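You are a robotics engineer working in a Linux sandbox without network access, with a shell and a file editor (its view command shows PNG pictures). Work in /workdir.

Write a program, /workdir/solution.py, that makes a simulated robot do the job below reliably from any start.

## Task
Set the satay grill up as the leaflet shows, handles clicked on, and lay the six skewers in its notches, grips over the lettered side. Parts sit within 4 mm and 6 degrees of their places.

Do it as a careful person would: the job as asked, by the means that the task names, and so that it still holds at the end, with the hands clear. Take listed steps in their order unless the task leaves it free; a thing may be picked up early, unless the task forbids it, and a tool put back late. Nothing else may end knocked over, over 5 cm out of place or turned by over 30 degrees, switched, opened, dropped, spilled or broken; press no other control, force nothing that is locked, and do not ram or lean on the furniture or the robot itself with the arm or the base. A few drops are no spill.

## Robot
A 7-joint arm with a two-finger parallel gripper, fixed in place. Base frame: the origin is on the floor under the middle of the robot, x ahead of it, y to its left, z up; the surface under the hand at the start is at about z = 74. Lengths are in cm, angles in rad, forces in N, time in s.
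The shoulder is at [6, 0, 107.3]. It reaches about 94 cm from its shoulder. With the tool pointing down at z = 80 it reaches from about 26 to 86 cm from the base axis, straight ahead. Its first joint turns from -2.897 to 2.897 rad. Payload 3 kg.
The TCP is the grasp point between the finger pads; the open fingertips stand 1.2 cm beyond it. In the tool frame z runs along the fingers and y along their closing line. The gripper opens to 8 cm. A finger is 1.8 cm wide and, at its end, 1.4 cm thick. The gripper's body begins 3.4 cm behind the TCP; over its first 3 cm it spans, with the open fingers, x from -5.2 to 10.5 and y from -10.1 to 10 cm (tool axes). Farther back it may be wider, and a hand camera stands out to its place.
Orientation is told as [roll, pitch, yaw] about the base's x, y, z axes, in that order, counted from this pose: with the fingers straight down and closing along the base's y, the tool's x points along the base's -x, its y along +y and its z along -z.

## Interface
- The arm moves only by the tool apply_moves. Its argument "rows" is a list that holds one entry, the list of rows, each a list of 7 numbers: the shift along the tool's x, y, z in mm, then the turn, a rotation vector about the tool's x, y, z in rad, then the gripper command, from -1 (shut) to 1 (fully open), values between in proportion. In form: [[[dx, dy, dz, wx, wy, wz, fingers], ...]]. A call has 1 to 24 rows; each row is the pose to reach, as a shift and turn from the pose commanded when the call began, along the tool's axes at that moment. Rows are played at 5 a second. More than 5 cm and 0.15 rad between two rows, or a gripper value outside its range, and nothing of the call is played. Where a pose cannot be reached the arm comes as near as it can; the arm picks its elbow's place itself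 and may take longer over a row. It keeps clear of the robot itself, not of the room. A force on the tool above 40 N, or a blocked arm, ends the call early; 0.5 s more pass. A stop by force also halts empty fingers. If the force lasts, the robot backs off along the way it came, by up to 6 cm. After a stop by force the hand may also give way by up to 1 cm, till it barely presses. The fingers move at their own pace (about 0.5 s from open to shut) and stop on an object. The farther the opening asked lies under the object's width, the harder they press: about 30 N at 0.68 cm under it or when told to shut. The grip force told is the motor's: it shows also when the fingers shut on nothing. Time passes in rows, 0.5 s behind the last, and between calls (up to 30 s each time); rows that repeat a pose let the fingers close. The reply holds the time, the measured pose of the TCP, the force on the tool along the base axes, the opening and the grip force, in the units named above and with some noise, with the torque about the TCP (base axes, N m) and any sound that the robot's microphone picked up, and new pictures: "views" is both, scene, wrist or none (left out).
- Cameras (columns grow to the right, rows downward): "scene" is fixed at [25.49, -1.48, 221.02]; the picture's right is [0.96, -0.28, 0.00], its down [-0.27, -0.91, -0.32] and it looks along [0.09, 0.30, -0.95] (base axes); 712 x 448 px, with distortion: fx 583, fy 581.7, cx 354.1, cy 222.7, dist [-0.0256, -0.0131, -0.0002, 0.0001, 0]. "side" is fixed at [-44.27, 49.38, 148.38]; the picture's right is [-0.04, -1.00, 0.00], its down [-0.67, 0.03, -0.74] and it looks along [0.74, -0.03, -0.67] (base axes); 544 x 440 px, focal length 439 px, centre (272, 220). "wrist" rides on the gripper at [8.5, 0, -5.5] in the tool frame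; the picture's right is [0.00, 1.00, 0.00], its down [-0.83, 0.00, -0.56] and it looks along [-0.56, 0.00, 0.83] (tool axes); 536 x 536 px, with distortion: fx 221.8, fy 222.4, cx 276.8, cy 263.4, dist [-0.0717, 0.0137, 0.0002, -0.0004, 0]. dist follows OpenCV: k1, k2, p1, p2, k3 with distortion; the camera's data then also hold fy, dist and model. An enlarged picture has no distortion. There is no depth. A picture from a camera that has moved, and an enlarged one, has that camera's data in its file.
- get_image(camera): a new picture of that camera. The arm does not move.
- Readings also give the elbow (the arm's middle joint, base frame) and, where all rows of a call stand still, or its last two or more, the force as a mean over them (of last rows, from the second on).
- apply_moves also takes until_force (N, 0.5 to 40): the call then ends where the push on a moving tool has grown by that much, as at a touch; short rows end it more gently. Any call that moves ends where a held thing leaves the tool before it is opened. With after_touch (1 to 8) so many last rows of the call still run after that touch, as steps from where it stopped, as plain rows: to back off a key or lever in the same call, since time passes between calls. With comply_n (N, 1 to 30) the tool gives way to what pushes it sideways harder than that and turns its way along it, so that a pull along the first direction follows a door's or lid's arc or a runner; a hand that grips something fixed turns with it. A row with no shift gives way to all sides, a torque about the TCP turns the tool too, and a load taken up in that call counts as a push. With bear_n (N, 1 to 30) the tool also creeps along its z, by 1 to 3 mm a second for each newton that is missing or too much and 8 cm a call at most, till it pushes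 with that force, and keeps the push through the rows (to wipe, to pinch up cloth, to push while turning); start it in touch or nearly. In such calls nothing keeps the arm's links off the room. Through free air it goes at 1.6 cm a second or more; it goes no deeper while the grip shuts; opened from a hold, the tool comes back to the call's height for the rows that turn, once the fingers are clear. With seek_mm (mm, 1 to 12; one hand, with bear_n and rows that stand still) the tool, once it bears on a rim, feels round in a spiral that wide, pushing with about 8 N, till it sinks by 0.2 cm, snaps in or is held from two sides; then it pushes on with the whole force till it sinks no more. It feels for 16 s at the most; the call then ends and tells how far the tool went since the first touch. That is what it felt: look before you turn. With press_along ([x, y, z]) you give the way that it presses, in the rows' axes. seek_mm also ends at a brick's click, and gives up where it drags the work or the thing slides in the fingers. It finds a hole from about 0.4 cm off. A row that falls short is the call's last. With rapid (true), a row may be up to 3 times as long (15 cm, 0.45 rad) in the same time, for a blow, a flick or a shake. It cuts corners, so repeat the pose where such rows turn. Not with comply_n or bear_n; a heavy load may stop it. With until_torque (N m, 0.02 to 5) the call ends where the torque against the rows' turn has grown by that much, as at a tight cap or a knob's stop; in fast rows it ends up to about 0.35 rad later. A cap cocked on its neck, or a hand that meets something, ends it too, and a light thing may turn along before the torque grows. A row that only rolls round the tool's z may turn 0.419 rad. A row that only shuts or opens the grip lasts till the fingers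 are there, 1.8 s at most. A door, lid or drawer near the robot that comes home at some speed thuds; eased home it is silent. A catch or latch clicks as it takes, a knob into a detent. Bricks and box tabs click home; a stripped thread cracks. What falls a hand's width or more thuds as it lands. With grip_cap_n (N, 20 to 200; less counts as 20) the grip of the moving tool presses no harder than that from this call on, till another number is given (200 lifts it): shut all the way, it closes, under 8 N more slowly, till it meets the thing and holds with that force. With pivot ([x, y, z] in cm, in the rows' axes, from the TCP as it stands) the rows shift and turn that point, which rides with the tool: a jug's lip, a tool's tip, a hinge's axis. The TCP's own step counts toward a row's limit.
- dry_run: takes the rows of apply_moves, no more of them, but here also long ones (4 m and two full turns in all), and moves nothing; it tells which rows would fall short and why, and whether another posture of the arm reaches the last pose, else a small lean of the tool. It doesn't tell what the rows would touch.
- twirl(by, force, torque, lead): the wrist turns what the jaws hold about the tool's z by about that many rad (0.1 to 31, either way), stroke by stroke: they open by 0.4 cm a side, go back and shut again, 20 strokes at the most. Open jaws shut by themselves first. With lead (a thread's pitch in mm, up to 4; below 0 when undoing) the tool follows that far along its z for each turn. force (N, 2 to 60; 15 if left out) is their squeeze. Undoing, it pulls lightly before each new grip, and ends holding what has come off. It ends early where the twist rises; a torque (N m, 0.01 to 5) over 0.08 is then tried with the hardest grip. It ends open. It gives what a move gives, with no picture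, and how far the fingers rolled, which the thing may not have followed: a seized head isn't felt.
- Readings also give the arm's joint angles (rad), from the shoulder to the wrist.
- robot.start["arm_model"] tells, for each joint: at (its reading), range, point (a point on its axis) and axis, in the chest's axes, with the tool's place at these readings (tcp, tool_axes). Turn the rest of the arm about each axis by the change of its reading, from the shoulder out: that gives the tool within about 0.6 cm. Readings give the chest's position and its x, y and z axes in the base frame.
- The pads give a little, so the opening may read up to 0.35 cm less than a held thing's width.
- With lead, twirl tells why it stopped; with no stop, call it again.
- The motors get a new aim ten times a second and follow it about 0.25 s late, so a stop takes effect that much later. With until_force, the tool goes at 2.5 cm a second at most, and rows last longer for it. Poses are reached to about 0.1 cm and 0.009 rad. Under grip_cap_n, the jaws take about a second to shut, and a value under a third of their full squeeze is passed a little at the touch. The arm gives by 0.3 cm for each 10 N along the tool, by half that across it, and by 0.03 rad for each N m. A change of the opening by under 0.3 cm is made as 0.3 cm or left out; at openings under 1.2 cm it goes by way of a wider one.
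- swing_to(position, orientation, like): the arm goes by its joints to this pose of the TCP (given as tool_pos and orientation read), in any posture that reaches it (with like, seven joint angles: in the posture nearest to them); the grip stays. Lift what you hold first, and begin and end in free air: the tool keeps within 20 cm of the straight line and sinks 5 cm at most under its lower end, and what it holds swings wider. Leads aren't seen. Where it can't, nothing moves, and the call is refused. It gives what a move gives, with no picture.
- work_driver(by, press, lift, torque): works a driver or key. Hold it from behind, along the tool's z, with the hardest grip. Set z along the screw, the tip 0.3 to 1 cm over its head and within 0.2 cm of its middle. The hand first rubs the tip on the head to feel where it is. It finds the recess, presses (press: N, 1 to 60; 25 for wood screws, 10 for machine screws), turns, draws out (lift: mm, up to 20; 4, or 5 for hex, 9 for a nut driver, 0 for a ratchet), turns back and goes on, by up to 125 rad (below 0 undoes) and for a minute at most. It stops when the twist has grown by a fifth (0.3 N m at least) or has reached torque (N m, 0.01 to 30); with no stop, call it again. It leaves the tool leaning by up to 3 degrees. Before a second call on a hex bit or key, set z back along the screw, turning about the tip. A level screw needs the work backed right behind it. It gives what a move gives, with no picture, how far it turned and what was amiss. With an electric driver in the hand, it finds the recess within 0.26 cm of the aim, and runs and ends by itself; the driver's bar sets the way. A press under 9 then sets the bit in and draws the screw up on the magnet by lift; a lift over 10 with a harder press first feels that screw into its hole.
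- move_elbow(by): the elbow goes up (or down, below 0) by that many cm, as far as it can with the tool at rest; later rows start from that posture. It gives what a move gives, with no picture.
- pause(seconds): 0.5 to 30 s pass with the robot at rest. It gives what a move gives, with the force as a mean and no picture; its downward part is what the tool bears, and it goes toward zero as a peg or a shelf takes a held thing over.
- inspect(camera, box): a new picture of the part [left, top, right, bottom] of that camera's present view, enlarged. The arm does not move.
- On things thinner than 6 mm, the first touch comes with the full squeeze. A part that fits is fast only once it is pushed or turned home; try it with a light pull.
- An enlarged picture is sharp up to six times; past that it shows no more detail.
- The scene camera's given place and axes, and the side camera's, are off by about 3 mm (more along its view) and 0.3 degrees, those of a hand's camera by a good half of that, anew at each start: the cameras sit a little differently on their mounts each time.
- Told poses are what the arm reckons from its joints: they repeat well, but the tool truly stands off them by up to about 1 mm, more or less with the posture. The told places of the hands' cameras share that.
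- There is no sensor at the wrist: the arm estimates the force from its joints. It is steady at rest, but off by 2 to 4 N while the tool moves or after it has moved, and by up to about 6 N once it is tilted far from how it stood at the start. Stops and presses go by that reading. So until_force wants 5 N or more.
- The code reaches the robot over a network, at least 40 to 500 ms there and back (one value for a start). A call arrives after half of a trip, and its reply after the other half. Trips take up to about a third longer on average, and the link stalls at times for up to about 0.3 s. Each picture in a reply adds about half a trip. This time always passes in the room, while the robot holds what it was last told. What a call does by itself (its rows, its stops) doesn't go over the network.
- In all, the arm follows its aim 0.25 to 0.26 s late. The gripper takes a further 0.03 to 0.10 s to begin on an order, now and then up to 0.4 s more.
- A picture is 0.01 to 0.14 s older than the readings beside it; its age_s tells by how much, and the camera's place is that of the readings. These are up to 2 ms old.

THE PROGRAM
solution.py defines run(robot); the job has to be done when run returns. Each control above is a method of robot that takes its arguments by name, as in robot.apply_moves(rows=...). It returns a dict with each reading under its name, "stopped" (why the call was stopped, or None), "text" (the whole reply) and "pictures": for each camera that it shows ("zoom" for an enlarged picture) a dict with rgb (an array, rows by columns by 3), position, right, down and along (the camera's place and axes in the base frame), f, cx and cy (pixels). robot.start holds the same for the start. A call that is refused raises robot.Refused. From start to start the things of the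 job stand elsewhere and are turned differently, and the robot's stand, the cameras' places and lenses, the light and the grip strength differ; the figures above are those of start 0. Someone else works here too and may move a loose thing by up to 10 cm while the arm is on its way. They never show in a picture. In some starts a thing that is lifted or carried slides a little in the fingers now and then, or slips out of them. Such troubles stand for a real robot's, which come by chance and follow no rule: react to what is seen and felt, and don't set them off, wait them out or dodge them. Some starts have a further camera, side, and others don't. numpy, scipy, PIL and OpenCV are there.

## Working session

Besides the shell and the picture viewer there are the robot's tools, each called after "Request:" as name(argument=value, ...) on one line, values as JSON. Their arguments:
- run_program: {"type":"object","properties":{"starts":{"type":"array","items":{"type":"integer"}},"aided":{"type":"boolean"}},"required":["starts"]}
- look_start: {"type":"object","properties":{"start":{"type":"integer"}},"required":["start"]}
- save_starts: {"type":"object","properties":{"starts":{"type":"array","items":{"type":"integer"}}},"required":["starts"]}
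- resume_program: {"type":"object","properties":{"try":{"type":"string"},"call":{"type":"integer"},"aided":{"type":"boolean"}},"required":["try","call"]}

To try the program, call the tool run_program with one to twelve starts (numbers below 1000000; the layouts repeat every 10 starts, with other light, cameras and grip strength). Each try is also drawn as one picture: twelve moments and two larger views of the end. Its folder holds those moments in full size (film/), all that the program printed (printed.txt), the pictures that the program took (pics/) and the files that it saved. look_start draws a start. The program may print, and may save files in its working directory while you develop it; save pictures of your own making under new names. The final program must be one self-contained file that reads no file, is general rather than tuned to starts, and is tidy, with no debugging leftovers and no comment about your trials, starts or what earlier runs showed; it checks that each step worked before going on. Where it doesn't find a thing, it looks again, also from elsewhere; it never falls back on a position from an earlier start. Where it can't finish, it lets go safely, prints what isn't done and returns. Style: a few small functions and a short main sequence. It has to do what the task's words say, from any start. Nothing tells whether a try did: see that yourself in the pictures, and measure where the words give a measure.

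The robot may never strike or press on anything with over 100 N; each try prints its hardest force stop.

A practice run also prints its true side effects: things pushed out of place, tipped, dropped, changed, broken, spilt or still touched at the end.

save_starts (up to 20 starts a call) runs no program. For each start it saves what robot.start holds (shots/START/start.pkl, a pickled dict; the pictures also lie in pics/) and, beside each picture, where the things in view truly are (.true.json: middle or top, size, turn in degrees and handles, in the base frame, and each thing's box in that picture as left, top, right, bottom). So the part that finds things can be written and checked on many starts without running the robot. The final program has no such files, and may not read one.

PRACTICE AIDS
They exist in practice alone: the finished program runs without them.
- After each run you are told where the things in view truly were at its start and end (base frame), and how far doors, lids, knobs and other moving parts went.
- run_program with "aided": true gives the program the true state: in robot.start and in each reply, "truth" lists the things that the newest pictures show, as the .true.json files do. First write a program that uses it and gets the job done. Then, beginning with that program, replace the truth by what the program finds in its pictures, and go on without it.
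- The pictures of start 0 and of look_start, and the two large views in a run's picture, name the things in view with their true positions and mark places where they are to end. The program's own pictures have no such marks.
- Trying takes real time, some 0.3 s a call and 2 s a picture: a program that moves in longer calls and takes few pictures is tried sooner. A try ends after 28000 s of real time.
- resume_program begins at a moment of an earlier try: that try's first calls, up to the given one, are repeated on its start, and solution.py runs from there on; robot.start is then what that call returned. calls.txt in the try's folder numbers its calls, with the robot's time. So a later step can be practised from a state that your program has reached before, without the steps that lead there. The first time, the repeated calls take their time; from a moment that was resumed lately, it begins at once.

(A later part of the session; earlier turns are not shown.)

```bash
cd /workdir; cat src/g_job.py
```

```text
# ---------------------------------------------------------------- handling

def approach(bench, plan):
    """Bring the hand just over the planned spot; returns whether the thing is still where the plan took it to be."""
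    arm, thing, planned = bench.arm, plan.thing, plan.tool
    bench.travel(shifted(planned, z=9), max(plan.opening, 4.0))
    for height in (3.5, 1.0):
        bench.locate(thing, arm.look())
        if distance(plan.tool, planned) > 1:
            return False
        if not bench.is_free(shifted(plan.tool, z=0.2), plan.opening - 0.2, bench.ground(thing), 0):
            return False
        arm.asked_opening = plan.opening if height < 2 else arm.asked_opening
        arm.move(shifted(plan.tool, z=max(height, thing.kind.hold.top - thing.kind.hold.tips + 0.6)))
    thing.confirmed = False
    return True


def lower(arm, T, pace=0.4):
    """Go down to a pose until something is felt; returns how far short of it the tool stopped."""
    arm.move(T, pace, until_force=8)
    return arm.tool[2, 3] - T[2, 3]


def pinch(bench, plan):
    arm, hold = bench.arm, plan.thing.kind.hold
    arm.settle(shifted(plan.tool, z=arm.tool[2, 3] - plan.tool[2, 3]))
    short = lower(arm, plan.tool)
    if short > 0.4:
        bench.bumps.append(arm.tool)
        raise Trouble(f'the fingers met something beside the {plan.thing.kind.name}')
    arm.set_opening(hold.shut, grip_cap_n=hold.force)
    note('pinch', plan.thing.kind, short, arm.opening, arm.reply['finger_force'])  #DEV
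    if not arm.grips(hold.width):
        arm.set_opening(plan.opening)
        raise Trouble(f'the {plan.thing.kind.name} was not caught')


def slide(bench, plan):
    """Draw a thing along the table."""
    arm = bench.arm
    if plan.opening:
        pinch(bench, plan)
    elif lower(arm, shifted(plan.tool, z=-0.8), 0.2) < 0.1:
        raise Trouble(f'the {plan.thing.kind.name} was not felt')
    else:
        arm.rise(-0.15)
    start = arm.tool
    arm.move(shifted(turned(start, plan.turn), *plan.shift), 0.5, until_force=15)
    plan.thing.put(shifted(plan.thing.pose, *(arm.tool - start)[:2, 3]))
    if plan.opening:
        arm.set_opening(plan.opening)
    arm.rise(4)


def pick(bench, plan):
    thing = plan.thing
    pinch(bench, plan)
    bench.held, bench.grip = thing, shifted(plan.grip, z=bench.arm.tool[2, 3] - plan.tool[2, 3])
    shift = way_out(bench, thing)
    bench.taken_from, bench.bumps = (shifted(thing.pose, *shift), thing.holder), []
    thing.put(thing.pose)
    if shift.any():
        note('DRAW OUT', shift)  #DEV
        bench.arm.rise(1)
        bench.arm.move(shifted(bench.arm.tool, *shift, 1), 0.5, until_force=12)


def let_go(bench, T, holder=None, seat=None):
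    """Open the fingers on the held part, which then lies at T, and draw them out."""
    arm, hold = bench.arm, bench.held.kind.hold
    bench.held.put(T, holder, seat)
    bench.held = None
    arm.set_opening(hold.width + hold.release)
    arm.rise(hold.top - hold.tips + 1, 1.0)


def set_down(bench, T, holder=None):
    bench.travel(shifted(T @ bench.grip, z=3))
    bench.arm.settle(shifted(T @ bench.grip, z=3))
    lower(bench.arm, T @ bench.grip)
    let_go(bench, T, holder)


def free_hand(bench):
    """Put a part that is still held back where it was taken from; one that has slipped is missed from now on."""
    arm, thing = bench.arm, bench.held
    if thing and arm.grips(thing.kind.hold.width):
        set_down(bench, *bench.taken_from)
    elif thing:
        thing.put(arm.tool @ inv(bench.grip))
        bench.forget(thing)
        bench.held = None
        arm.rise(5, 1.0)


def is_near(A, B, play, angle=4 * DEG):
    error = step_between(B, A)
    note('sits', error[:3], error[3:] / DEG)  #DEV
    return norm(error[:2]) < play and abs(error[2]) < 0.7 and norm(error[3:]) < angle


def lay(bench, seat, goal):
    """Lower the held part into its seat, and let go once it is seen to be there."""
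    arm, thing = bench.arm, bench.held

    def at(offset):
        return bench.box.pose @ goal @ offset @ bench.grip

    entry = max(RIM + 0.8 - goal[2, 3], 1.5)
    bench.travel(at(pose(z=entry + 1.5)))
    if not bench.refit_load():
        bench.view_box()
        bench.travel(at(pose(z=entry + 1.5)))
    for nudge in ((0, 0), (0, 0.12), (0, -0.12)):
        arm.move(at(pose(z=entry)))
        bench.refit_load()
        for offset in seat.way or [pose(z=entry)]:
            arm.settle(at(pose(*nudge) @ offset))
        short = lower(arm, at(pose(*nudge, seat.drop)))
        bench.refit_load()
        note('lowered', short)  #DEV
        if short < 0.7 and is_near(thing.pose, bench.box.pose @ goal @ pose(z=seat.drop), 0.35):
            if seat.drop > 1:
                arm.settle(at(pose(z=seat.drop + max(short, 0))))
            return let_go(bench, bench.box.pose @ goal, bench.box, seat)
        arm.rise(entry - seat.drop - short, 1.0)
    raise Trouble(f'the {thing.kind.name} does not go into its place')


def press_home(bench, handle, force):
    """Press a handle down its pegs with shut fingers; returns whether it clicked."""
    arm = bench.arm
    home = tool_at(*handle.grip_point + [0, 0, FINGERTIP], heading(arm.tool @ DOWN))
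    arm.set_opening(0)
    arm.move(shifted(home, z=1.8), 1.0)
    arm.move(shifted(home, z=-1.2), 0.2, until_force=force)
    clicked = arm.heard('snap')
    note('press', clicked, arm.tool[2, 3] - home[2, 3], arm.reply['force'])  #DEV
    arm.rise(3, 1.0)
    return clicked


def draw_over_pegs(bench, handle):
    """Look whether a handle sits on top of its pegs, and if so draw the hole that is further off over its peg."""
    arm, goal, seat, yaw = bench.arm, handle.pose, handle.seat, heading(bench.arm.tool @ DOWN)
    views = [bench.look_from(T) for T in bench.viewpoints(goal)]
    found = fit(HANDLE.shape, shifted(goal, z=PEG_TOP - TAB), views, ASKEW, 1.5, bench.neighbours(handle))
    note('ON PEGS', found, HANDLE, 'off', inv(goal) @ found.pose)  #DEV
    if not found.good(0.6):
        return False
    shifts = {x: ((goal - found.pose) @ [x, 0, 0, 1])[:2] for x in (-PEG_Y, PEG_Y)}
    x = max(shifts, key=lambda x: norm(shifts[x]))
    tool = tips_at(*apply(found.pose, [x, 0, HANDLE.hold.top]), yaw)
    bench.travel(shifted(tool, z=0.8), 0)
    arm.settle(shifted(tool, z=0.8))
    slide(bench, Plan(handle, inv(goal) @ tool, 0.0, shift=shifts[x] + 0.3 * unit(shifts[x])))
    handle.put(goal, bench.box, seat)
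    return True


def click_on(bench, handle):
    for force in (32, 36, 36, 38, 38, 38):
        if press_home(bench, handle, force):
            return
        if not draw_over_pegs(bench, handle):
            break
    bench.forget(handle)
    raise Trouble('a handle does not click on')


def tip_over(bench, handle, grip, side):
    """Roll a handle a quarter turn towards a side, by bearing on that edge with one open finger and drawing it outwards."""
    arm, opening = bench.arm, 5.4
    edge = handle.pose @ pose(0, side * (0.5 - opening / 2), 1.1) @ grip
    bench.travel(shifted(edge, z=1), opening)
    arm.settle(shifted(edge, z=1))
    if not 0.2 < lower(arm, shifted(edge, z=-0.7), 0.1) < 1.2:
        raise Trouble('the edge of the handle was not felt')
    note('felt', arm.tool[2, 3] - edge[2, 3], arm.reply['force'])  #DEV
    path = [shifted(arm.tool, *handle.pose[:3, :3] @ [0, side * y, -z])
            for y, z in ((0, 0), (0, 0.35), (1.0, 0.45), (2.0, 0.75))]
    arm.follow([T for A, B in zip(path, path[1:]) for T in arm.line(A, B, 0.15)])


def holes_towards(bench, handle, side):
    """Look at a handle from one side; returns how clearly its holes show on that side or on top."""
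    poses = [handle.pose @ tool_at(0, 0, 12, turn - side * PI / 2) @ pose(2) for turn in (0, 0.6, -0.6)]
    ground = bench.ground()
    view = bench.look_from(max(poses, key=lambda T: bench.is_free(T, 8, ground)))
    bench.locate(handle, view)
    note('holes', side, *(hole_contrast(handle.pose, view, face) for face in (side, 0)))  #DEV
    return max(hole_contrast(handle.pose, view, face) for face in (side, 0))


def set_upright(bench, handle):
    """Put the held handle down in a clear spot, and tip it until no holes show."""
    grip = shifted(bench.grip, x=-bench.grip[0, 3])
    set_down(bench, clear_spot(bench))
    for _ in range(5):
        contrast, side = max((holes_towards(bench, handle, side), side) for side in SIDES)
        if contrast < 0.5:
            handle.was_lost = False
            return
        note('TIP', side)  #DEV
        tip_over(bench, handle, grip, side)
    raise Trouble('a handle does not come upright')


# ---------------------------------------------------------------- the job

def strays(bench, seats):
    """Look the firebox over, twice if in doubt; returns the parts that are off these seats, with their fits."""
    parts, views = [thing for thing in bench.things if thing.seat in seats], []
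    for twist, margin in ((0.0, 0.3), (1.3, 0.0)):
        views.append(bench.view_box(twist))
        fits = {part: bench.refit(part, views, 0.8) for part in parts}
        for part, found in fits.items(): note('review', found, part.kind, 'off', inv(part.pose) @ found.pose)  #DEV
        parts = [part for part, found in fits.items()
                 if not (found.good(part.seat.proof + margin) and is_near(found.pose, part.pose, part.seat.play))]
        if not parts:
            break
    return [(part, fits[part]) for part in parts]


def nudge(bench, part, goal):
    """Shift and turn a part a little, pinched or else pressed where it is furthest off; returns whether that could be done."""
    change, turn, ground = goal - part.pose, wrap(heading(goal) - heading(part.pose)), bench.ground(part)
    ledges = sorted(part.kind.hold.ledges, key=lambda ledge: -norm(change @ [ledge[0], 0, ledge[1], 1]))
    plan = (plan_grasp(bench, part, [(grip, None) for grip in grips(part.kind)], ground)
            or plan_slide(bench, part, [change[:2, 3]], ground, ledges))
    note('NUDGE', part.kind, change[:2, 3], turn / DEG, plan and plan.grip @ DOWN, plan and plan.opening)  #DEV
    if plan and approach(bench, plan):
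        slide(bench, replace(plan, shift=(change @ plan.grip)[:2, 3], turn=turn))
        return True
    return False


def review(bench, seats):
    """Nudge the parts that lie a little off their seats; one that is further off counts as loose again."""
    for _ in range(4):
        if not (wrong := strays(bench, seats)):
            return
        part, found = wrong[0]
        goal, seat = part.pose, part.seat
        part.put(found.pose)
        if not found.good(seat.proof):
            bench.forget(part)
            break
        if not (is_near(found.pose, goal, 2.0, 15 * DEG) and nudge(bench, part, goal)):
            break
        part.put(goal, bench.box, seat)
    raise Trouble(f'a {part.kind.name} is not in its place')


def fetch(bench, kind, ways):
    """Take up a part in one of these ways, sliding it within grasp first if need be; returns its goal."""
    bench.straighten()
    for _ in range(6):
        plan = plan_fetch(bench, kind, ways)
        note('PLAN', plan.thing.kind, plan.thing.pose, 'grip', plan.grip @ DOWN, plan.opening, plan.shift)  #DEV
        if approach(bench, plan):
            if plan.shift is None:
                pick(bench, plan)
                return plan.goal
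            slide(bench, plan)
            if plan.thing.kind in RAILS:  # from close by, one notch cannot be told from the next
                bench.forget(plan.thing)
                bench.search()
    raise Trouble(f'no {kind.name} could be brought within grasp')


def ways_to_straddle(bench, stand):
    """The ways to hold a fallen rail over a side of the stand, which is slid first if the hand has no room there."""
    for _ in range(3):
        seats = [Seat(FALLEN_RAIL, side @ STRADDLE) for side in STAND_SIDES
                 if bench.overhang(apply(stand.pose @ side, [0, -3, 0])[:2]) < 0]
        with suppress(Trouble):
            return ways_in(bench, stand, seats)
        imagined = [Thing(FALLEN_RAIL, seat.place, stand) for seat in seats[:1]]
        plan = plan_clearing(bench, imagined, [(grip, None) for grip in grips(FALLEN_RAIL)])
        note('MAKE ROOM', plan and plan.shift)  #DEV
        if plan and approach(bench, plan):
            slide(bench, plan)
    raise Trouble('there is no room to stand the fallen rail up')


def fetch_or_turn(bench, kind, ways):
    """Take up a part in one of these ways, after putting it down elsewhere if the hand cannot turn far enough for that."""
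    for _ in range(3):
        goal = fetch(bench, kind, ways + [(grip, None) for grip in grips(kind)])
        if goal is not None:
            return goal
        note('TURN')  #DEV
        set_down(bench, clear_spot(bench))
    raise Trouble(f'the {kind.name} lies the wrong way round')


def lean_fallen_rail(bench, stand):
    """Grip a fallen rail deeper on the stand's blocks, pin the stand with one finger, and let the rail tip over their edge.

    It then leans caged between the fingers. Returns the place on the table below that edge.
    """
    side = fetch_or_turn(bench, FALLEN_RAIL, ways_to_straddle(bench, stand)) @ inv(STRADDLE)
    arm, slack = bench.arm, FALLEN_RAIL.hold.width + FALLEN_RAIL.hold.release

    def at(y, z):
        return stand.pose @ side @ pose(0, y, z) @ STRADDLE @ bench.grip

    bench.travel(at(1.2, 5))
    bench.refit_load()
    bench.locate(stand, arm.look())
    arm.settle(at(1.2, 3))
    lower(arm, at(1.2, 1.2), 0.2)
    arm.set_opening(slack)
    lower(arm, at(1.2, -0.6), 0.1)
    arm.set_opening(0, grip_cap_n=20)
    arm.rise(0.4)
    arm.settle(at(0, 0.3))
    dev_rails(arm, 'carried'); note('side', side)  #DEV
    lower(arm, at(0, -0.6), 0.1)
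    arm.rise(-0.3)
    arm.set_opening(slack)
    dev_rails(arm, 'tipped'); note(arm.reply['force'])  #DEV
    return stand.pose @ side


def fetch_fallen_rail(bench, stand, ways):
    """Push the foot of the leaning rail in by narrowing the fingers, and take it upright in one of the ways; returns its goal."""
    side, arm = lean_fallen_rail(bench, stand), bench.arm
    grip, goal = min(ways, key=lambda way: swings(bench, arm.tool, *way))
    hand = min((grip, pose(yaw=PI) @ grip), key=lambda G: norm(step_between(side @ G, arm.tool)[3:]))
    arm.set_opening(1.7)
    dev_rails(arm, 'narrowed'); note(arm.reply['force'])  #DEV
    arm.rise(0.5, 0.2)
    arm.move(side @ pose(0, -0.9) @ hand, 0.4)
    dev_rails(arm, 'centred')  #DEV
    arm.set_opening(0, grip_cap_n=RAIL.hold.force)
    dev_rails(arm, 'pinched')  #DEV
    if not arm.grips(RAIL.hold.width):
        raise Trouble('the fallen rail did not come upright')
    bench.held.kind, bench.grip, bench.taken_from = RAIL, grip, (arm.tool @ inv(grip), None)
    note('STOOD UP', arm.opening, arm.reply['finger_force'], bench.grip)  #DEV
    return goal


def fill(bench, seats):
    while empty := bench.empty(seats):
        seat, ways = empty[0], ways_in(bench, bench.box, empty[:1])
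        if not bench.loose(seat.kind) and bench.loose(FALLEN_RAIL) and bench.loose(STAND):
            goal = fetch_fallen_rail(bench, *bench.loose(STAND), ways)
        else:
            goal = fetch(bench, seat.kind, ways)
        part = bench.held
        if part.kind is not HANDLE:
            lay(bench, seat, goal)
            review(bench, seats)
        elif part.was_lost:
            set_upright(bench, part)
        else:
            lay(bench, seat, goal)
            click_on(bench, part)


def return_stand(bench):
    """Slide the rail stand back if it had to be drawn aside."""
    for _ in range(4):
        for stand in bench.loose(STAND):
            if distance(stand.pose, stand.home) < 1.5:
                return
            plan = plan_slide(bench, stand, [(stand.home - stand.pose)[:2, 3]], bench.ground(stand))
            if plan and approach(bench, plan):
                slide(bench, plan)
    raise Trouble('the rail stand is not back in its place')


def insist(bench, step, *arguments):
    """Do a step; after a trouble, free the hand, look for what is missed and begin the step afresh."""
    for tries_left in reversed(range(10)):
        try:
            free_hand(bench)
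            bench.search()
            return step(bench, *arguments)
        except Trouble as trouble:
            note('TROUBLE', trouble)  #DEV
            if not tries_left:
                raise
            print(f'Trying again: {trouble}')


def set_up(bench):
    bench.search(bench.find_box())
    for seats in (HANDLE_SEATS, GRATE_SEATS, LOG_SEATS, RAIL_SEATS):
        insist(bench, fill, seats)
    with suppress(Trouble):
        return_stand(bench)
    insist(bench, fill, SKEWER_SEATS)
    insist(bench, return_stand)


def run(robot):
    bench = Bench(robot)
    dev_start(robot, bench)  #DEV
    try:
        set_up(bench)
    except Trouble as trouble:
        with suppress(Trouble):
            free_hand(bench)
            bench.arm.rise(5)
        print(f'Stopped: {trouble}. Not in place:', ', '.join(seat.kind.name for seat in bench.empty(SEATS)) or 'no part')
    dev_end(robot, bench)  #DEV
```

```bash
cd /workdir; cat src/e_bench.py
```

```text
# ---------------------------------------------------------------- what stands where

# How far a pose may be off, along and about the thing's own axes.
FIRM = [0.1, 0.1, 0.03, 0.005, 0.005, 0.01]
SLID = [0.5, 0.1, 0.6, 0.02, 0.1, 0.015]
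FLAT = [1, 1, 0.03, 0.005, 0.005, 0.1]
PROPPED = [1, 1, 0.15, 0.005, 0.02, 0.1]
ASKEW = [1, 1, 1, 0.2, 0.15, 0.1]

# How far a held part may tilt between the fingers.
SAG = 13 * DEG


@dataclass(eq=False)
class Thing:
    """A thing at a place, which is counted from its holder if it stands in one; `home` is where it was first seen.

    It is `confirmed` when it was missed and then found at that same place, so that it is merely hard to see from close by.
    """
    kind: Kind
    place: np.ndarray = None
    holder: 'Thing' = None
    seat: Seat = None
    home: np.ndarray = None
    was_lost: bool = False
    confirmed: bool = False

    @property
    def pose(self):
        return self.holder.pose @ self.place if self.holder else self.place

    def put(self, T, holder=None, seat=None):
        self.place, self.holder, self.seat = inv(holder.pose) @ T if holder else T, holder, seat

    @property
    def grip_point(self):
        """The middle of the top of the piece that it is held by."""
        return apply(self.pose, [self.kind.hold.along[0], 0, self.kind.hold.top])


class Ground:
    """The height of the table and of the things on it, cell by cell, leaving out what hangs higher than `ceiling`."""
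    CELL, CELLS = 0.2, 800

    def __init__(self, centre, things, ceiling=np.inf):
        self.origin = centre[:2] - self.CELL * self.CELLS / 2
        self.tops = {0: np.full((self.CELLS,) * 2, centre[2], np.float32)}
        for thing in things:
            for solid, planes in zip(thing.kind.shape.solids, thing.kind.shape.planes):
                corners = apply(thing.pose, solid.corners)
                if corners[:, 2].min() < centre[2] + ceiling:
                    self.stamp(corners, planes @ inv(thing.pose))

    def cells(self, points):
        return np.clip(np.round((points[..., :2] - self.origin) / self.CELL).astype(int), 0, self.CELLS - 1)

    def stamp(self, corners, planes):
        low, high = self.cells(corners.min(axis=0) - 0.5), self.cells(corners.max(axis=0) + 0.5)
        x, y = (self.origin[i] + self.CELL * np.arange(low[i], high[i]) for i in (0, 1))
        top, bottom = np.inf, -np.inf
        for nx, ny, nz, offset in planes:
            z = (0.08 * np.hypot(nx, ny) - offset - nx * x[:, None] - ny * y) / (nz or 1e-9)
            top, bottom = (np.minimum(top, z), bottom) if nz >= 0 else (top, np.maximum(bottom, z))
        patch = self.tops[0][low[0]:high[0], low[1]:high[1]]
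        patch[:] = np.where((top >= bottom) & (top > patch), top, patch)

    def height(self, points, berth=0):
        """The greatest height within `berth` of each point; a berth below zero pares the things down instead."""
        if berth not in self.tops:
            disc = cv2.getStructuringElement(cv2.MORPH_ELLIPSE, (2 * round(abs(berth) / self.CELL) + 1,) * 2)
            self.tops[berth] = (cv2.dilate if berth > 0 else cv2.erode)(self.tops[0], disc)
        return self.tops[berth][tuple(np.moveaxis(self.cells(points), -1, 0))]

    def overlap(self, points, berth):
        """How far the points would have to rise to be clear."""
        return (self.height(points, berth) - points[:, 2]).max(initial=-np.inf)


class Bench:
    """The arm, and what it knows about the things before it."""

    def __init__(self, robot):
        self.arm = Arm(robot)
        self.box, self.things, self.table = Thing(FIREBOX), [], []
        self.missing = [Thing(kind) for kind in (LEAFLET, BOARD, STAND, GRATE, HANDLE, LOG, SHRIMP, VEGETABLE)
                        for _ in range(kind.count)]
        self.held = self.grip = self.taken_from = None
        self.bumps = []
        self.centre = np.array([*self.arm.tool[:2, 3], TABLE])

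    def loose(self, kind):
        return [thing for thing in self.things if thing.kind is kind and not thing.seat]

    def empty(self, seats):
        return [seat for seat in seats if all(thing.seat is not seat for thing in self.things)]

    def forget(self, thing):
        """Mark a thing as one that has to be looked for."""
        thing.put(thing.pose)
        thing.was_lost = True
        self.things.remove(thing)
        self.missing.append(thing)

    def enter(self, thing, T):
        """Mark a missing thing as found; the stand brings its rails, and takes back one that has dropped into it."""
        thing.confirmed = thing.was_lost and distance(T, thing.pose) < 0.8
        thing.put(T)
        self.missing.remove(thing)
        self.things.append(thing)
        if thing.home is None:
            thing.home, rails = T, [Thing(RAIL, slot, thing) for slot in STAND_SLOTS if thing.kind is STAND]
            self.things += rails
            self.table += [corner[:2] for new in (thing, *rails) for corner in apply(new.pose, new.kind.shape.solids[0].corners)]
        for stand, slot in itertools.product(self.loose(STAND), STAND_SLOTS) if thing.kind is RAIL else ():
            x, y, z = apply(inv(stand.pose @ slot), T[:3, 3])
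            if max(abs(y), abs(z)) < 0.8:
                thing.put(stand.pose @ slot @ pose(x), stand)

    def over_box(self, thing):
        return (np.abs(apply(inv(self.box.pose), thing.pose[:3, 3])[:2]) < [PEG_X + 1, WIDTH]).all()

    def overhang(self, point):
        """How far a point lies outside the stretch of table that the things stood on when first seen."""
        return (ConvexHull(self.table).equations @ [*point, 1]).max()

    def ground(self, *without, ceiling=np.inf):
        return Ground(self.centre, [thing for thing in self.things if thing not in (self.held, *without)], ceiling)

    def neighbours(self, thing):
        """Shapes and poses of what may hide a thing's edges."""
        rails = [(RAIL.shape, thing.pose @ slot) for slot in STAND_SLOTS if thing.kind is STAND and thing not in self.things]
        return rails + [(other.kind.shape, other.pose) for other in self.things if other is not thing
                        and other.kind not in (LEAFLET, BOARD) and distance(other.pose, thing.pose) < 35]

    def is_free(self, T, opening, ground, berth=0.2):
        """Whether the arm reaches a pose, with the fingers, the hand and the wrist clear."""
        if not self.arm.reaches(T):
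            return False
        skin = hand_shape(round(opening, 1)).skin
        fingers, body = apply(T, skin[skin[:, 2] > -3.3]), apply(T, skin[(skin[:, 2] <= -3.3) & (skin[:, 2] > -11)])
        body = np.vstack([body, self.arm.wrist(T) + WRIST_BALL])
        return ground.overlap(fingers, berth) < 0.2 and ground.overlap(body, 0.8) < -0.3

    def safe_height(self, T, opening, ground):
        """How high the tool has to pass over a pose to clear everything, also if the held part sags in the fingers."""
        load = apply(inv(self.grip), self.held.kind.shape.skin) if self.held else np.zeros((0, 3))
        sagged = load + np.outer(SAG * np.abs(load[:, 0]), [0, 0, 1])
        cloud = np.vstack([apply(T, hand_shape(round(opening, 1)).skin), apply(T, load), self.arm.wrist(T) + WRIST_BALL])
        return T[2, 3] + max(0, self.centre[2] + 5 - cloud[:, 2].min(), 1.5 + ground.overlap(cloud, 2.0),
                             0.5 + ground.overlap(apply(T, sagged), 2.0))

    def travel(self, T, opening=8):
        """Go to a pose: straight up, round the shoulder no higher than is needed, and straight down.

        Empty fingers take the given opening once they are up.
        """
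        arm, ground = self.arm, self.ground()
        opening = arm.asked_opening if self.held else opening
        path = arm.arc(arm.tool, T)
        z = ndimage.maximum_filter1d([self.safe_height(P, max(arm.opening, opening), ground) for P in path], 3)
        z = np.minimum(np.maximum.accumulate(z), np.maximum.accumulate(z[::-1])[::-1])
        path = [shifted(P, z=height - P[2, 3]) for P, height in zip(path, z)]
        legs = [[P for A, B in zip(path, path[1:]) for P in arm.line(A, B, 3.5)]]
        legs = [arm.line(arm.tool, path[0], 2.0)] + legs + [arm.line(path[-1], T, 2.0)]
        for leg in legs:
            if norm(step_between(arm.tool, leg[-1]) * [1, 1, 1, 15, 15, 15]) > 0.3 and not arm.follow(leg):
                raise Trouble(f'the arm was stopped on its way ({arm.reply["stopped"]})')
            arm.asked_opening = opening

    def straighten(self):
        """Bring the elbow back on top if it has wandered off sideways."""
        arm = self.arm
        if abs(arm.reply['joint angles'][2]) > 1.2:
            bearing = arm.polar(self.box.pose)[0]
            self.travel(arm.from_polar(bearing, 45, self.centre[2] + 34))
            note('STRAIGHTEN', arm.reply['joint angles']); DEV['calls'] += 1  #DEV
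            arm.command(arm.robot.swing_to, position=arm.reply['tool_pos'], orientation=arm.reply['orientation'],
                        like=[bearing, 0, 0, 2.3, 0, 1.1, 0])

    def look_from(self, T):
        self.travel(T)
        return self.arm.look()

    # ------------------------------------------------------------ finding the firebox

    def find_box(self):
        """Spot the firebox, from other places if need be, and measure it; returns the views taken."""
        arm = self.arm
        bearing, _, z = arm.polar(arm.tool)[:3]
        for turn in (0, -0.7, 0.7, -1.3, 1.3, 0.1):
            if turn:
                self.travel(arm.from_polar(np.clip(bearing + turn, -1.8, 1.8), 45, max(z, TABLE + 34)))
            spots = [spot for name in ('scene', 'wrist') for spot in Chart(arm.look(name), self.centre, 70).spot(FIREBOX, 0.75)]
            if spots:
                self.box.put(max(spots, key=lambda spot: spot[0])[1])
                self.things, self.centre = [self.box], self.box.pose[:3, 3].copy()
                if views := self.measure_box():
                    return views
        raise Trouble('the firebox was not found')

    def measure_box(self):
        """Fit the firebox and the hand camera's mount together; returns the views taken, or None if that fails."""
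        arm, box = self.arm, self.box
        bearing = arm.polar(box.pose)[0]
        views = [self.look_from(tool_at(*self.centre + [0, 0, height], bearing + twist) @ pose(9))
                 for twist, height in ((-1.5, 26), (0, 20), (1.5, 26), (3.1, 21))]
        spots = Chart(views[0], self.centre, 30).spot(FIREBOX)[:1]
        fits = [fit(FIREBOX.shape, T, views, [2, 2, 0.1, 1e-4, 1e-4, 0.1], 1.6) for T in [box.pose, *(T for _, T in spots)]]
        found = max(fits, key=lambda found: found.support)
        note('rough box', found, FIREBOX)  #DEV
        box.put(max((found.pose, found.pose @ pose(yaw=PI)), key=lambda T: lettering(T, views)))
        if not (found.good(0.25) and (rim := self.feel_rim())):
            return None
        found = fit(FIREBOX.shape, pose(*box.pose[:2, 3], rim - RIM, heading(box.pose)), views,
                    [1, 1, 0.01, 1e-4, 1e-4, 0.1], 0.8, mount_slack=[0.2] * 3 + [0.004] * 3)
        note('box', found, FIREBOX, six(arm.cameras['wrist'].mount))  #DEV
        box.put(found.pose)
        self.centre = box.pose[:3, 3].copy()
        return views

    def feel_rim(self):
        """The height of the rim, by a light touch; None if it is not felt."""
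        arm = self.arm
        rims = apply(self.box.pose, [[0, side * (WIDTH - WALL / 2), RIM] for side in SIDES])
        rim = max(rims, key=lambda point: norm(point[:2]))
        self.travel(tips_at(*rim + [0, 0, 1.0], heading(arm.tool @ DOWN)), 0)
        arm.rise(-2.0, 0.1, until_force=6)
        return arm.tool[2, 3] - FINGERTIP if arm.reply['stopped'] else None

    def view_box(self, twist=0.0):
        """Look down into the firebox and bring its place up to date, hunting for it if it has been moved."""
        arm, box = self.arm, self.box
        yaw = min((heading(box.pose) + side * PI / 2 for side in SIDES), key=lambda yaw: abs(wrap(yaw - arm.polar(box.pose)[0])))
        view = self.look_from(tool_at(*box.pose[:3, 3] + [0, 0, RIM + 13], yaw + twist))
        if self.held:
            self.held.put(arm.tool @ inv(self.grip))
        if not self.refit_box(view):
            found = best_fit(fit(FIREBOX.shape, T, [view], [2, 2, 0.01, 1e-4, 1e-4, 0.1], 2.0)
                             for T in scatter(box.pose, 7, 0.3))
            note('HUNTED box', found, FIREBOX)  #DEV
            if not found.good(0.3):
                raise Trouble('the firebox is not where it was')
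            box.put(found.pose)
        return view

    def refit_box(self, view):
        """Trim the firebox's place; returns False if the view shows that it is not there."""
        found = fit(FIREBOX.shape, self.box.pose, [view], [0.2, 0.2, 0.03, 1e-4, 1e-4, 0.005], 0.5, self.neighbours(self.box))
        note('refit box', found, FIREBOX)  #DEV
        if found.good(0.4, 60):
            self.box.put(found.pose)
        return found.support >= 0.5 or found.points < 60

    def refit_load(self):
        """See how the held part sits in the fingers, and where the firebox is."""
        thing = self.held
        if not self.arm.grips(thing.kind.hold.width):
            raise Trouble(f'the {thing.kind.name} has slipped')
        view = self.arm.look()
        thing.put(self.arm.tool @ inv(self.grip))
        found = fit_sparingly(thing.kind.shape, thing.pose, [view], [(FIRM, 0.3), (SLID, 1.2)], self.neighbours(thing))
        note('load', found, thing.kind, 'moved', inv(thing.pose) @ found.pose)  #DEV
        if found.good(0.4):
            thing.put(found.pose)
            self.grip = inv(found.pose) @ self.arm.tool
        return self.refit_box(view)

    # ------------------------------------------------------------ finding the loose things

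    def search(self, views=()):
        """Look for the missing things: round the place of one that was lost, then over the whole table."""
        arm = self.arm
        for lost in [thing for thing in self.missing if thing.place is not None][:1]:
            self.rummage(lost)
        for turns, radius, height in (((-0.55, 0.55), 52, 36), ((-1.0, 0, 1.0), 46, 30)):
            if not any(thing.kind.hold for thing in self.missing):
                break
            views, bearings = list(views), arm.polar(self.box.pose)[0] + np.array(turns)
            for bearing in min(bearings, bearings[::-1], key=lambda order: abs(order[0] - arm.polar(arm.tool)[0])):
                views += [self.look_from(arm.from_polar(bearing, radius, self.centre[2] + height)), arm.look('scene')]
            self.take_stock(views)

    def viewpoints(self, T):
        """Three poses from which the hand's camera looks at a place from different sides."""
        bearing, radius = self.arm.polar(T)[:2]
        ground = self.ground()
        poses = [self.arm.from_polar(bearing, np.clip(radius, 32, 60), self.centre[2] + 22, twist) @ pose(4)
                 for twist in np.linspace(-1.3, 2.5, 9)]
        poses = [T for T in poses if self.is_free(T, 8, ground)]
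        return poses[::max((len(poses) - 1) // 2, 1)]

    def take_stock(self, views):
        """Place the missing things that these views show."""
        charts = [Chart(view, self.centre, min(65, 1.3 * (view.eye[2] - self.centre[2]) + distance(view.frame, self.box.pose)))
                  for view in views]
        close = [view for view in views if view.camera is self.arm.cameras['wrist']]
        for kind in dict.fromkeys(thing.kind for thing in self.missing):
            spots = sorted((spot for chart in charts for spot in self.sightings(kind, chart)), key=lambda spot: -spot[0])
            finds = [(score, self.refit(Thing(kind, self.at_rest(kind, T)), close, 1.6))
                     for score, T in apart(spots)[:kind.count + 5] if not self.taken(kind, T)]
            note('finds', kind, [(round(score, 2), round(found.support, 2), found.points) for score, found in finds])  #DEV
            for score, found in sorted(finds, key=lambda find: -find[0] - find[1].support):
                wanted = [thing for thing in self.missing if thing.kind is kind]
                if wanted and found.good(max(0.4, 1.15 - score)) and not self.taken(kind, found.pose):
                    self.enter(wanted[0], found.pose)
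                    note('seen', found, kind)  #DEV

    def rummage(self, thing):
        """Hunt for a lost thing round its last place; a rail may stand or lie, and may have gone along with its stand."""
        is_rail, finds = thing.kind in RAILS, []
        for place in [thing.pose] + [stand.pose for stand in self.loose(STAND) if is_rail]:
            views = [self.look_from(T) for T in self.viewpoints(place)]
            self.take_stock(views)
            if thing not in self.missing or not views:
                return
            for stand in self.loose(STAND):
                if (found := self.refit(stand, views, 1.5)).good(0.7, 60):
                    stand.put(found.pose)
            finds += [(best_fit(self.hunt(kind, level(place), views, self.neighbours(thing))), kind, views)
                      for kind in (RAILS if is_rail else [thing.kind])]
            for f, k, _ in finds[-1 - is_rail:]: note('RUMMAGED', f, k)  #DEV
            found, kind, views = max(finds, key=lambda find: find[0].support)
            if found.good(0.8, 100):
                break
        if found.good(0.65, 100):
            thing.kind = kind
            resting = self.refit(thing, views, 1.0, self.at_rest(kind, found.pose))
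            note('resting', resting, kind)  #DEV
            self.enter(thing, resting.pose if resting.support > found.support - 0.1 else found.pose)

    def hunt(self, kind, around, views, others):
        """Fits on top of whatever lies round a place; then the best of them again, shifted lengthwise or turned about."""
        ground, shape, tried = self.ground(), kind.shape, []

        def fit_at(T):
            found = fit(shape, T, views, ASKEW, 2.0, others)
            sunk = apply(found.pose, shape.skin)[:, 2].min() < self.centre[2] - 0.4
            tried.append(replace(found, support=0.0) if sunk or self.taken(kind, found.pose) else found)
            return tried[-1]

        def fit_on_top(T):
            return fit_at(shifted(T, z=ground.overlap(apply(T, shape.skin), 0)))

        yield from map(fit_on_top, scatter(around, 5, 0.6))
        for found in sorted(tried, key=Fit.merit)[-5:]:
            yield from (fit_on_top(level(found.pose) @ pose(x, yaw=yaw)) for x in np.arange(-9, 10, 1.5) for yaw in (0, PI))
        best = max(tried, key=Fit.merit)
        yield from (fit_at(best.pose @ pose(notches * NOTCH_STEP)) for notches in (-2, -1, 1, 2))

    def taken(self, kind, T, but=None):
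        """Whether a thing of that kind is known to lie there already."""
        offsets = [inv(thing.pose) @ T for thing in self.things if thing.kind is kind and thing is not but]
        length, width, _ = kind.shape.corners.max(axis=0)
        return any(abs(D[0, 3]) < length and abs(D[1, 3]) < min(width + 0.8, 2.2)
                   and abs(np.sin(PI * heading(D) / kind.period)) < 0.3 for D in offsets)

    def sightings(self, kind, chart):
        """Spots that are neither behind the firebox or leaflet nor under the robot."""
        screens = [(thing.kind.shape, thing.pose) for thing in self.things
                   if thing.kind in (FIREBOX, LEAFLET) and thing.kind is not kind]
        return [(score, T) for score, T in (chart.spot(kind) if kind.patches else ())
                if self.arm.polar(T)[1] > 20 and chart.view.clear_to(T[:3, 3] + [0, 0, 2.5], screens)]

    def at_rest(self, kind, T):
        """A thing at a spot; a skewer's food and its grip each lie on the table or on the board."""
        T = pose(*T[:2, 3], self.centre[2] + kind.rest, heading(T))
        for board in self.loose(BOARD) if kind.rest else ():
            ends = apply(inv(board.pose) @ T, [[-1.5, 0, 0], [kind.hold.along[0], 0, 0]])
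            food, grip = BOARD_SIZE[2] * (np.abs(ends[:, :2]) < BOARD_SIZE[:2]).all(axis=1)
            T = shifted(T, z=food) @ pose(pitch=max(grip - food - 0.2, 0) / -kind.hold.along[0])
        return T

    def refit(self, thing, views, reach, guess=None):
        """Fit a thing near its place or a guess; with several views a part may also turn out to lie askew."""
        trials = [(PROPPED if thing.kind.rest else FLAT, reach)] + [(ASKEW, 2.0)] * bool(len(views) > 1 and thing.kind.hold)
        return fit_sparingly(thing.kind.shape, thing.pose if guess is None else guess, views, trials, self.neighbours(thing))

    def likely_fits(self, thing, view):
        """Fits of a thing at its place, then at spots nearby that look like it and hold no other of its kind."""
        yield self.refit(thing, [view], 1.0)
        for _, T in self.sightings(thing.kind, Chart(view, [*thing.pose[:2, 3], self.centre[2]], 26))[:3]:
            T = T @ pose(yaw=thing.kind.period * round(wrap(heading(thing.pose) - heading(T)) / thing.kind.period))
            unmoved = distance(T, thing.pose) < 2 and abs(wrap(heading(T) - heading(thing.pose))) < 0.1
            if distance(T, thing.pose) < 14 and not (thing.was_lost and unmoved):
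                found = self.refit(thing, [view], 1.0, self.at_rest(thing.kind, T))
                if not any(self.taken(thing.kind, place, thing) for place in (T, found.pose)):
                    yield found

    def locate(self, thing, view):
        """Find a thing in a close view; if it is not at its place or near it, it is missed from now on."""
        if thing.holder:
            self.locate(thing.holder, view)
        found = best_fit(self.likely_fits(thing, view), 40)
        note('locate', found, thing.kind)  #DEV
        if found.good(0.5):
            thing.put(found.pose, thing.holder)
        elif not thing.confirmed:
            self.forget(thing)
            raise Trouble(f'the {thing.kind.name} is not where it was')


def scatter(T, spread, turn, count=250):
    """Poses strewn ever wider round one."""
    throws = np.random.default_rng(0).normal(size=(count, 3)) * [spread, spread, turn] * np.linspace(0, 1, count)[:, None] ** 0.5
    return [T @ pose(x, y, 0, yaw) for x, y, yaw in throws]


def best_fit(fits, enough=300):
    """The first convincing one of many fits, else the best."""
    tried = []
    for found in fits:
        if found.good(0.84, enough / 2):
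            return found
        tried.append(found)
    return max(tried, key=lambda found: found.merit(enough))


def apart(spots):
    """The spots, less those that lie on an earlier one."""
    return [(score, T) for i, (score, T) in enumerate(spots) if all(distance(T, U) > 2 for _, U in spots[:i])]


def lettering(box, views):
    """How much print there is on the firebox's -y wall."""
    view = min(views, key=lambda view: apply(inv(box), view.eye)[1])
    x, z = np.meshgrid(np.arange(-10, 10, 0.1), np.arange(3.2, 8.8, 0.2))
    light = view.colours(apply(box, np.stack([x, np.full_like(x, -WIDTH), z], -1)))[..., 0]
    return np.std(light - ndimage.uniform_filter1d(light, 30, axis=1))


def hole_contrast(handle, view, side):
    """How dark the places of the two peg holes are on a side of a handle, or on its top (side 0)."""
    x, y = np.meshgrid(np.arange(-3.6, 3.6, 0.1), np.arange(-0.5, 0.6, 0.1))
    face = handle @ pose(z=1.15, roll=-side * PI / 2) @ pose(z=1.15)
    light = view.colours(apply(face, np.stack([x, y, 0 * x], -1)))[..., 0]
    darkness = np.median(light, axis=1, keepdims=True) - light
    return min(darkness[np.abs(x - end * PEG_Y) < 0.5].max() for end in SIDES)
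```

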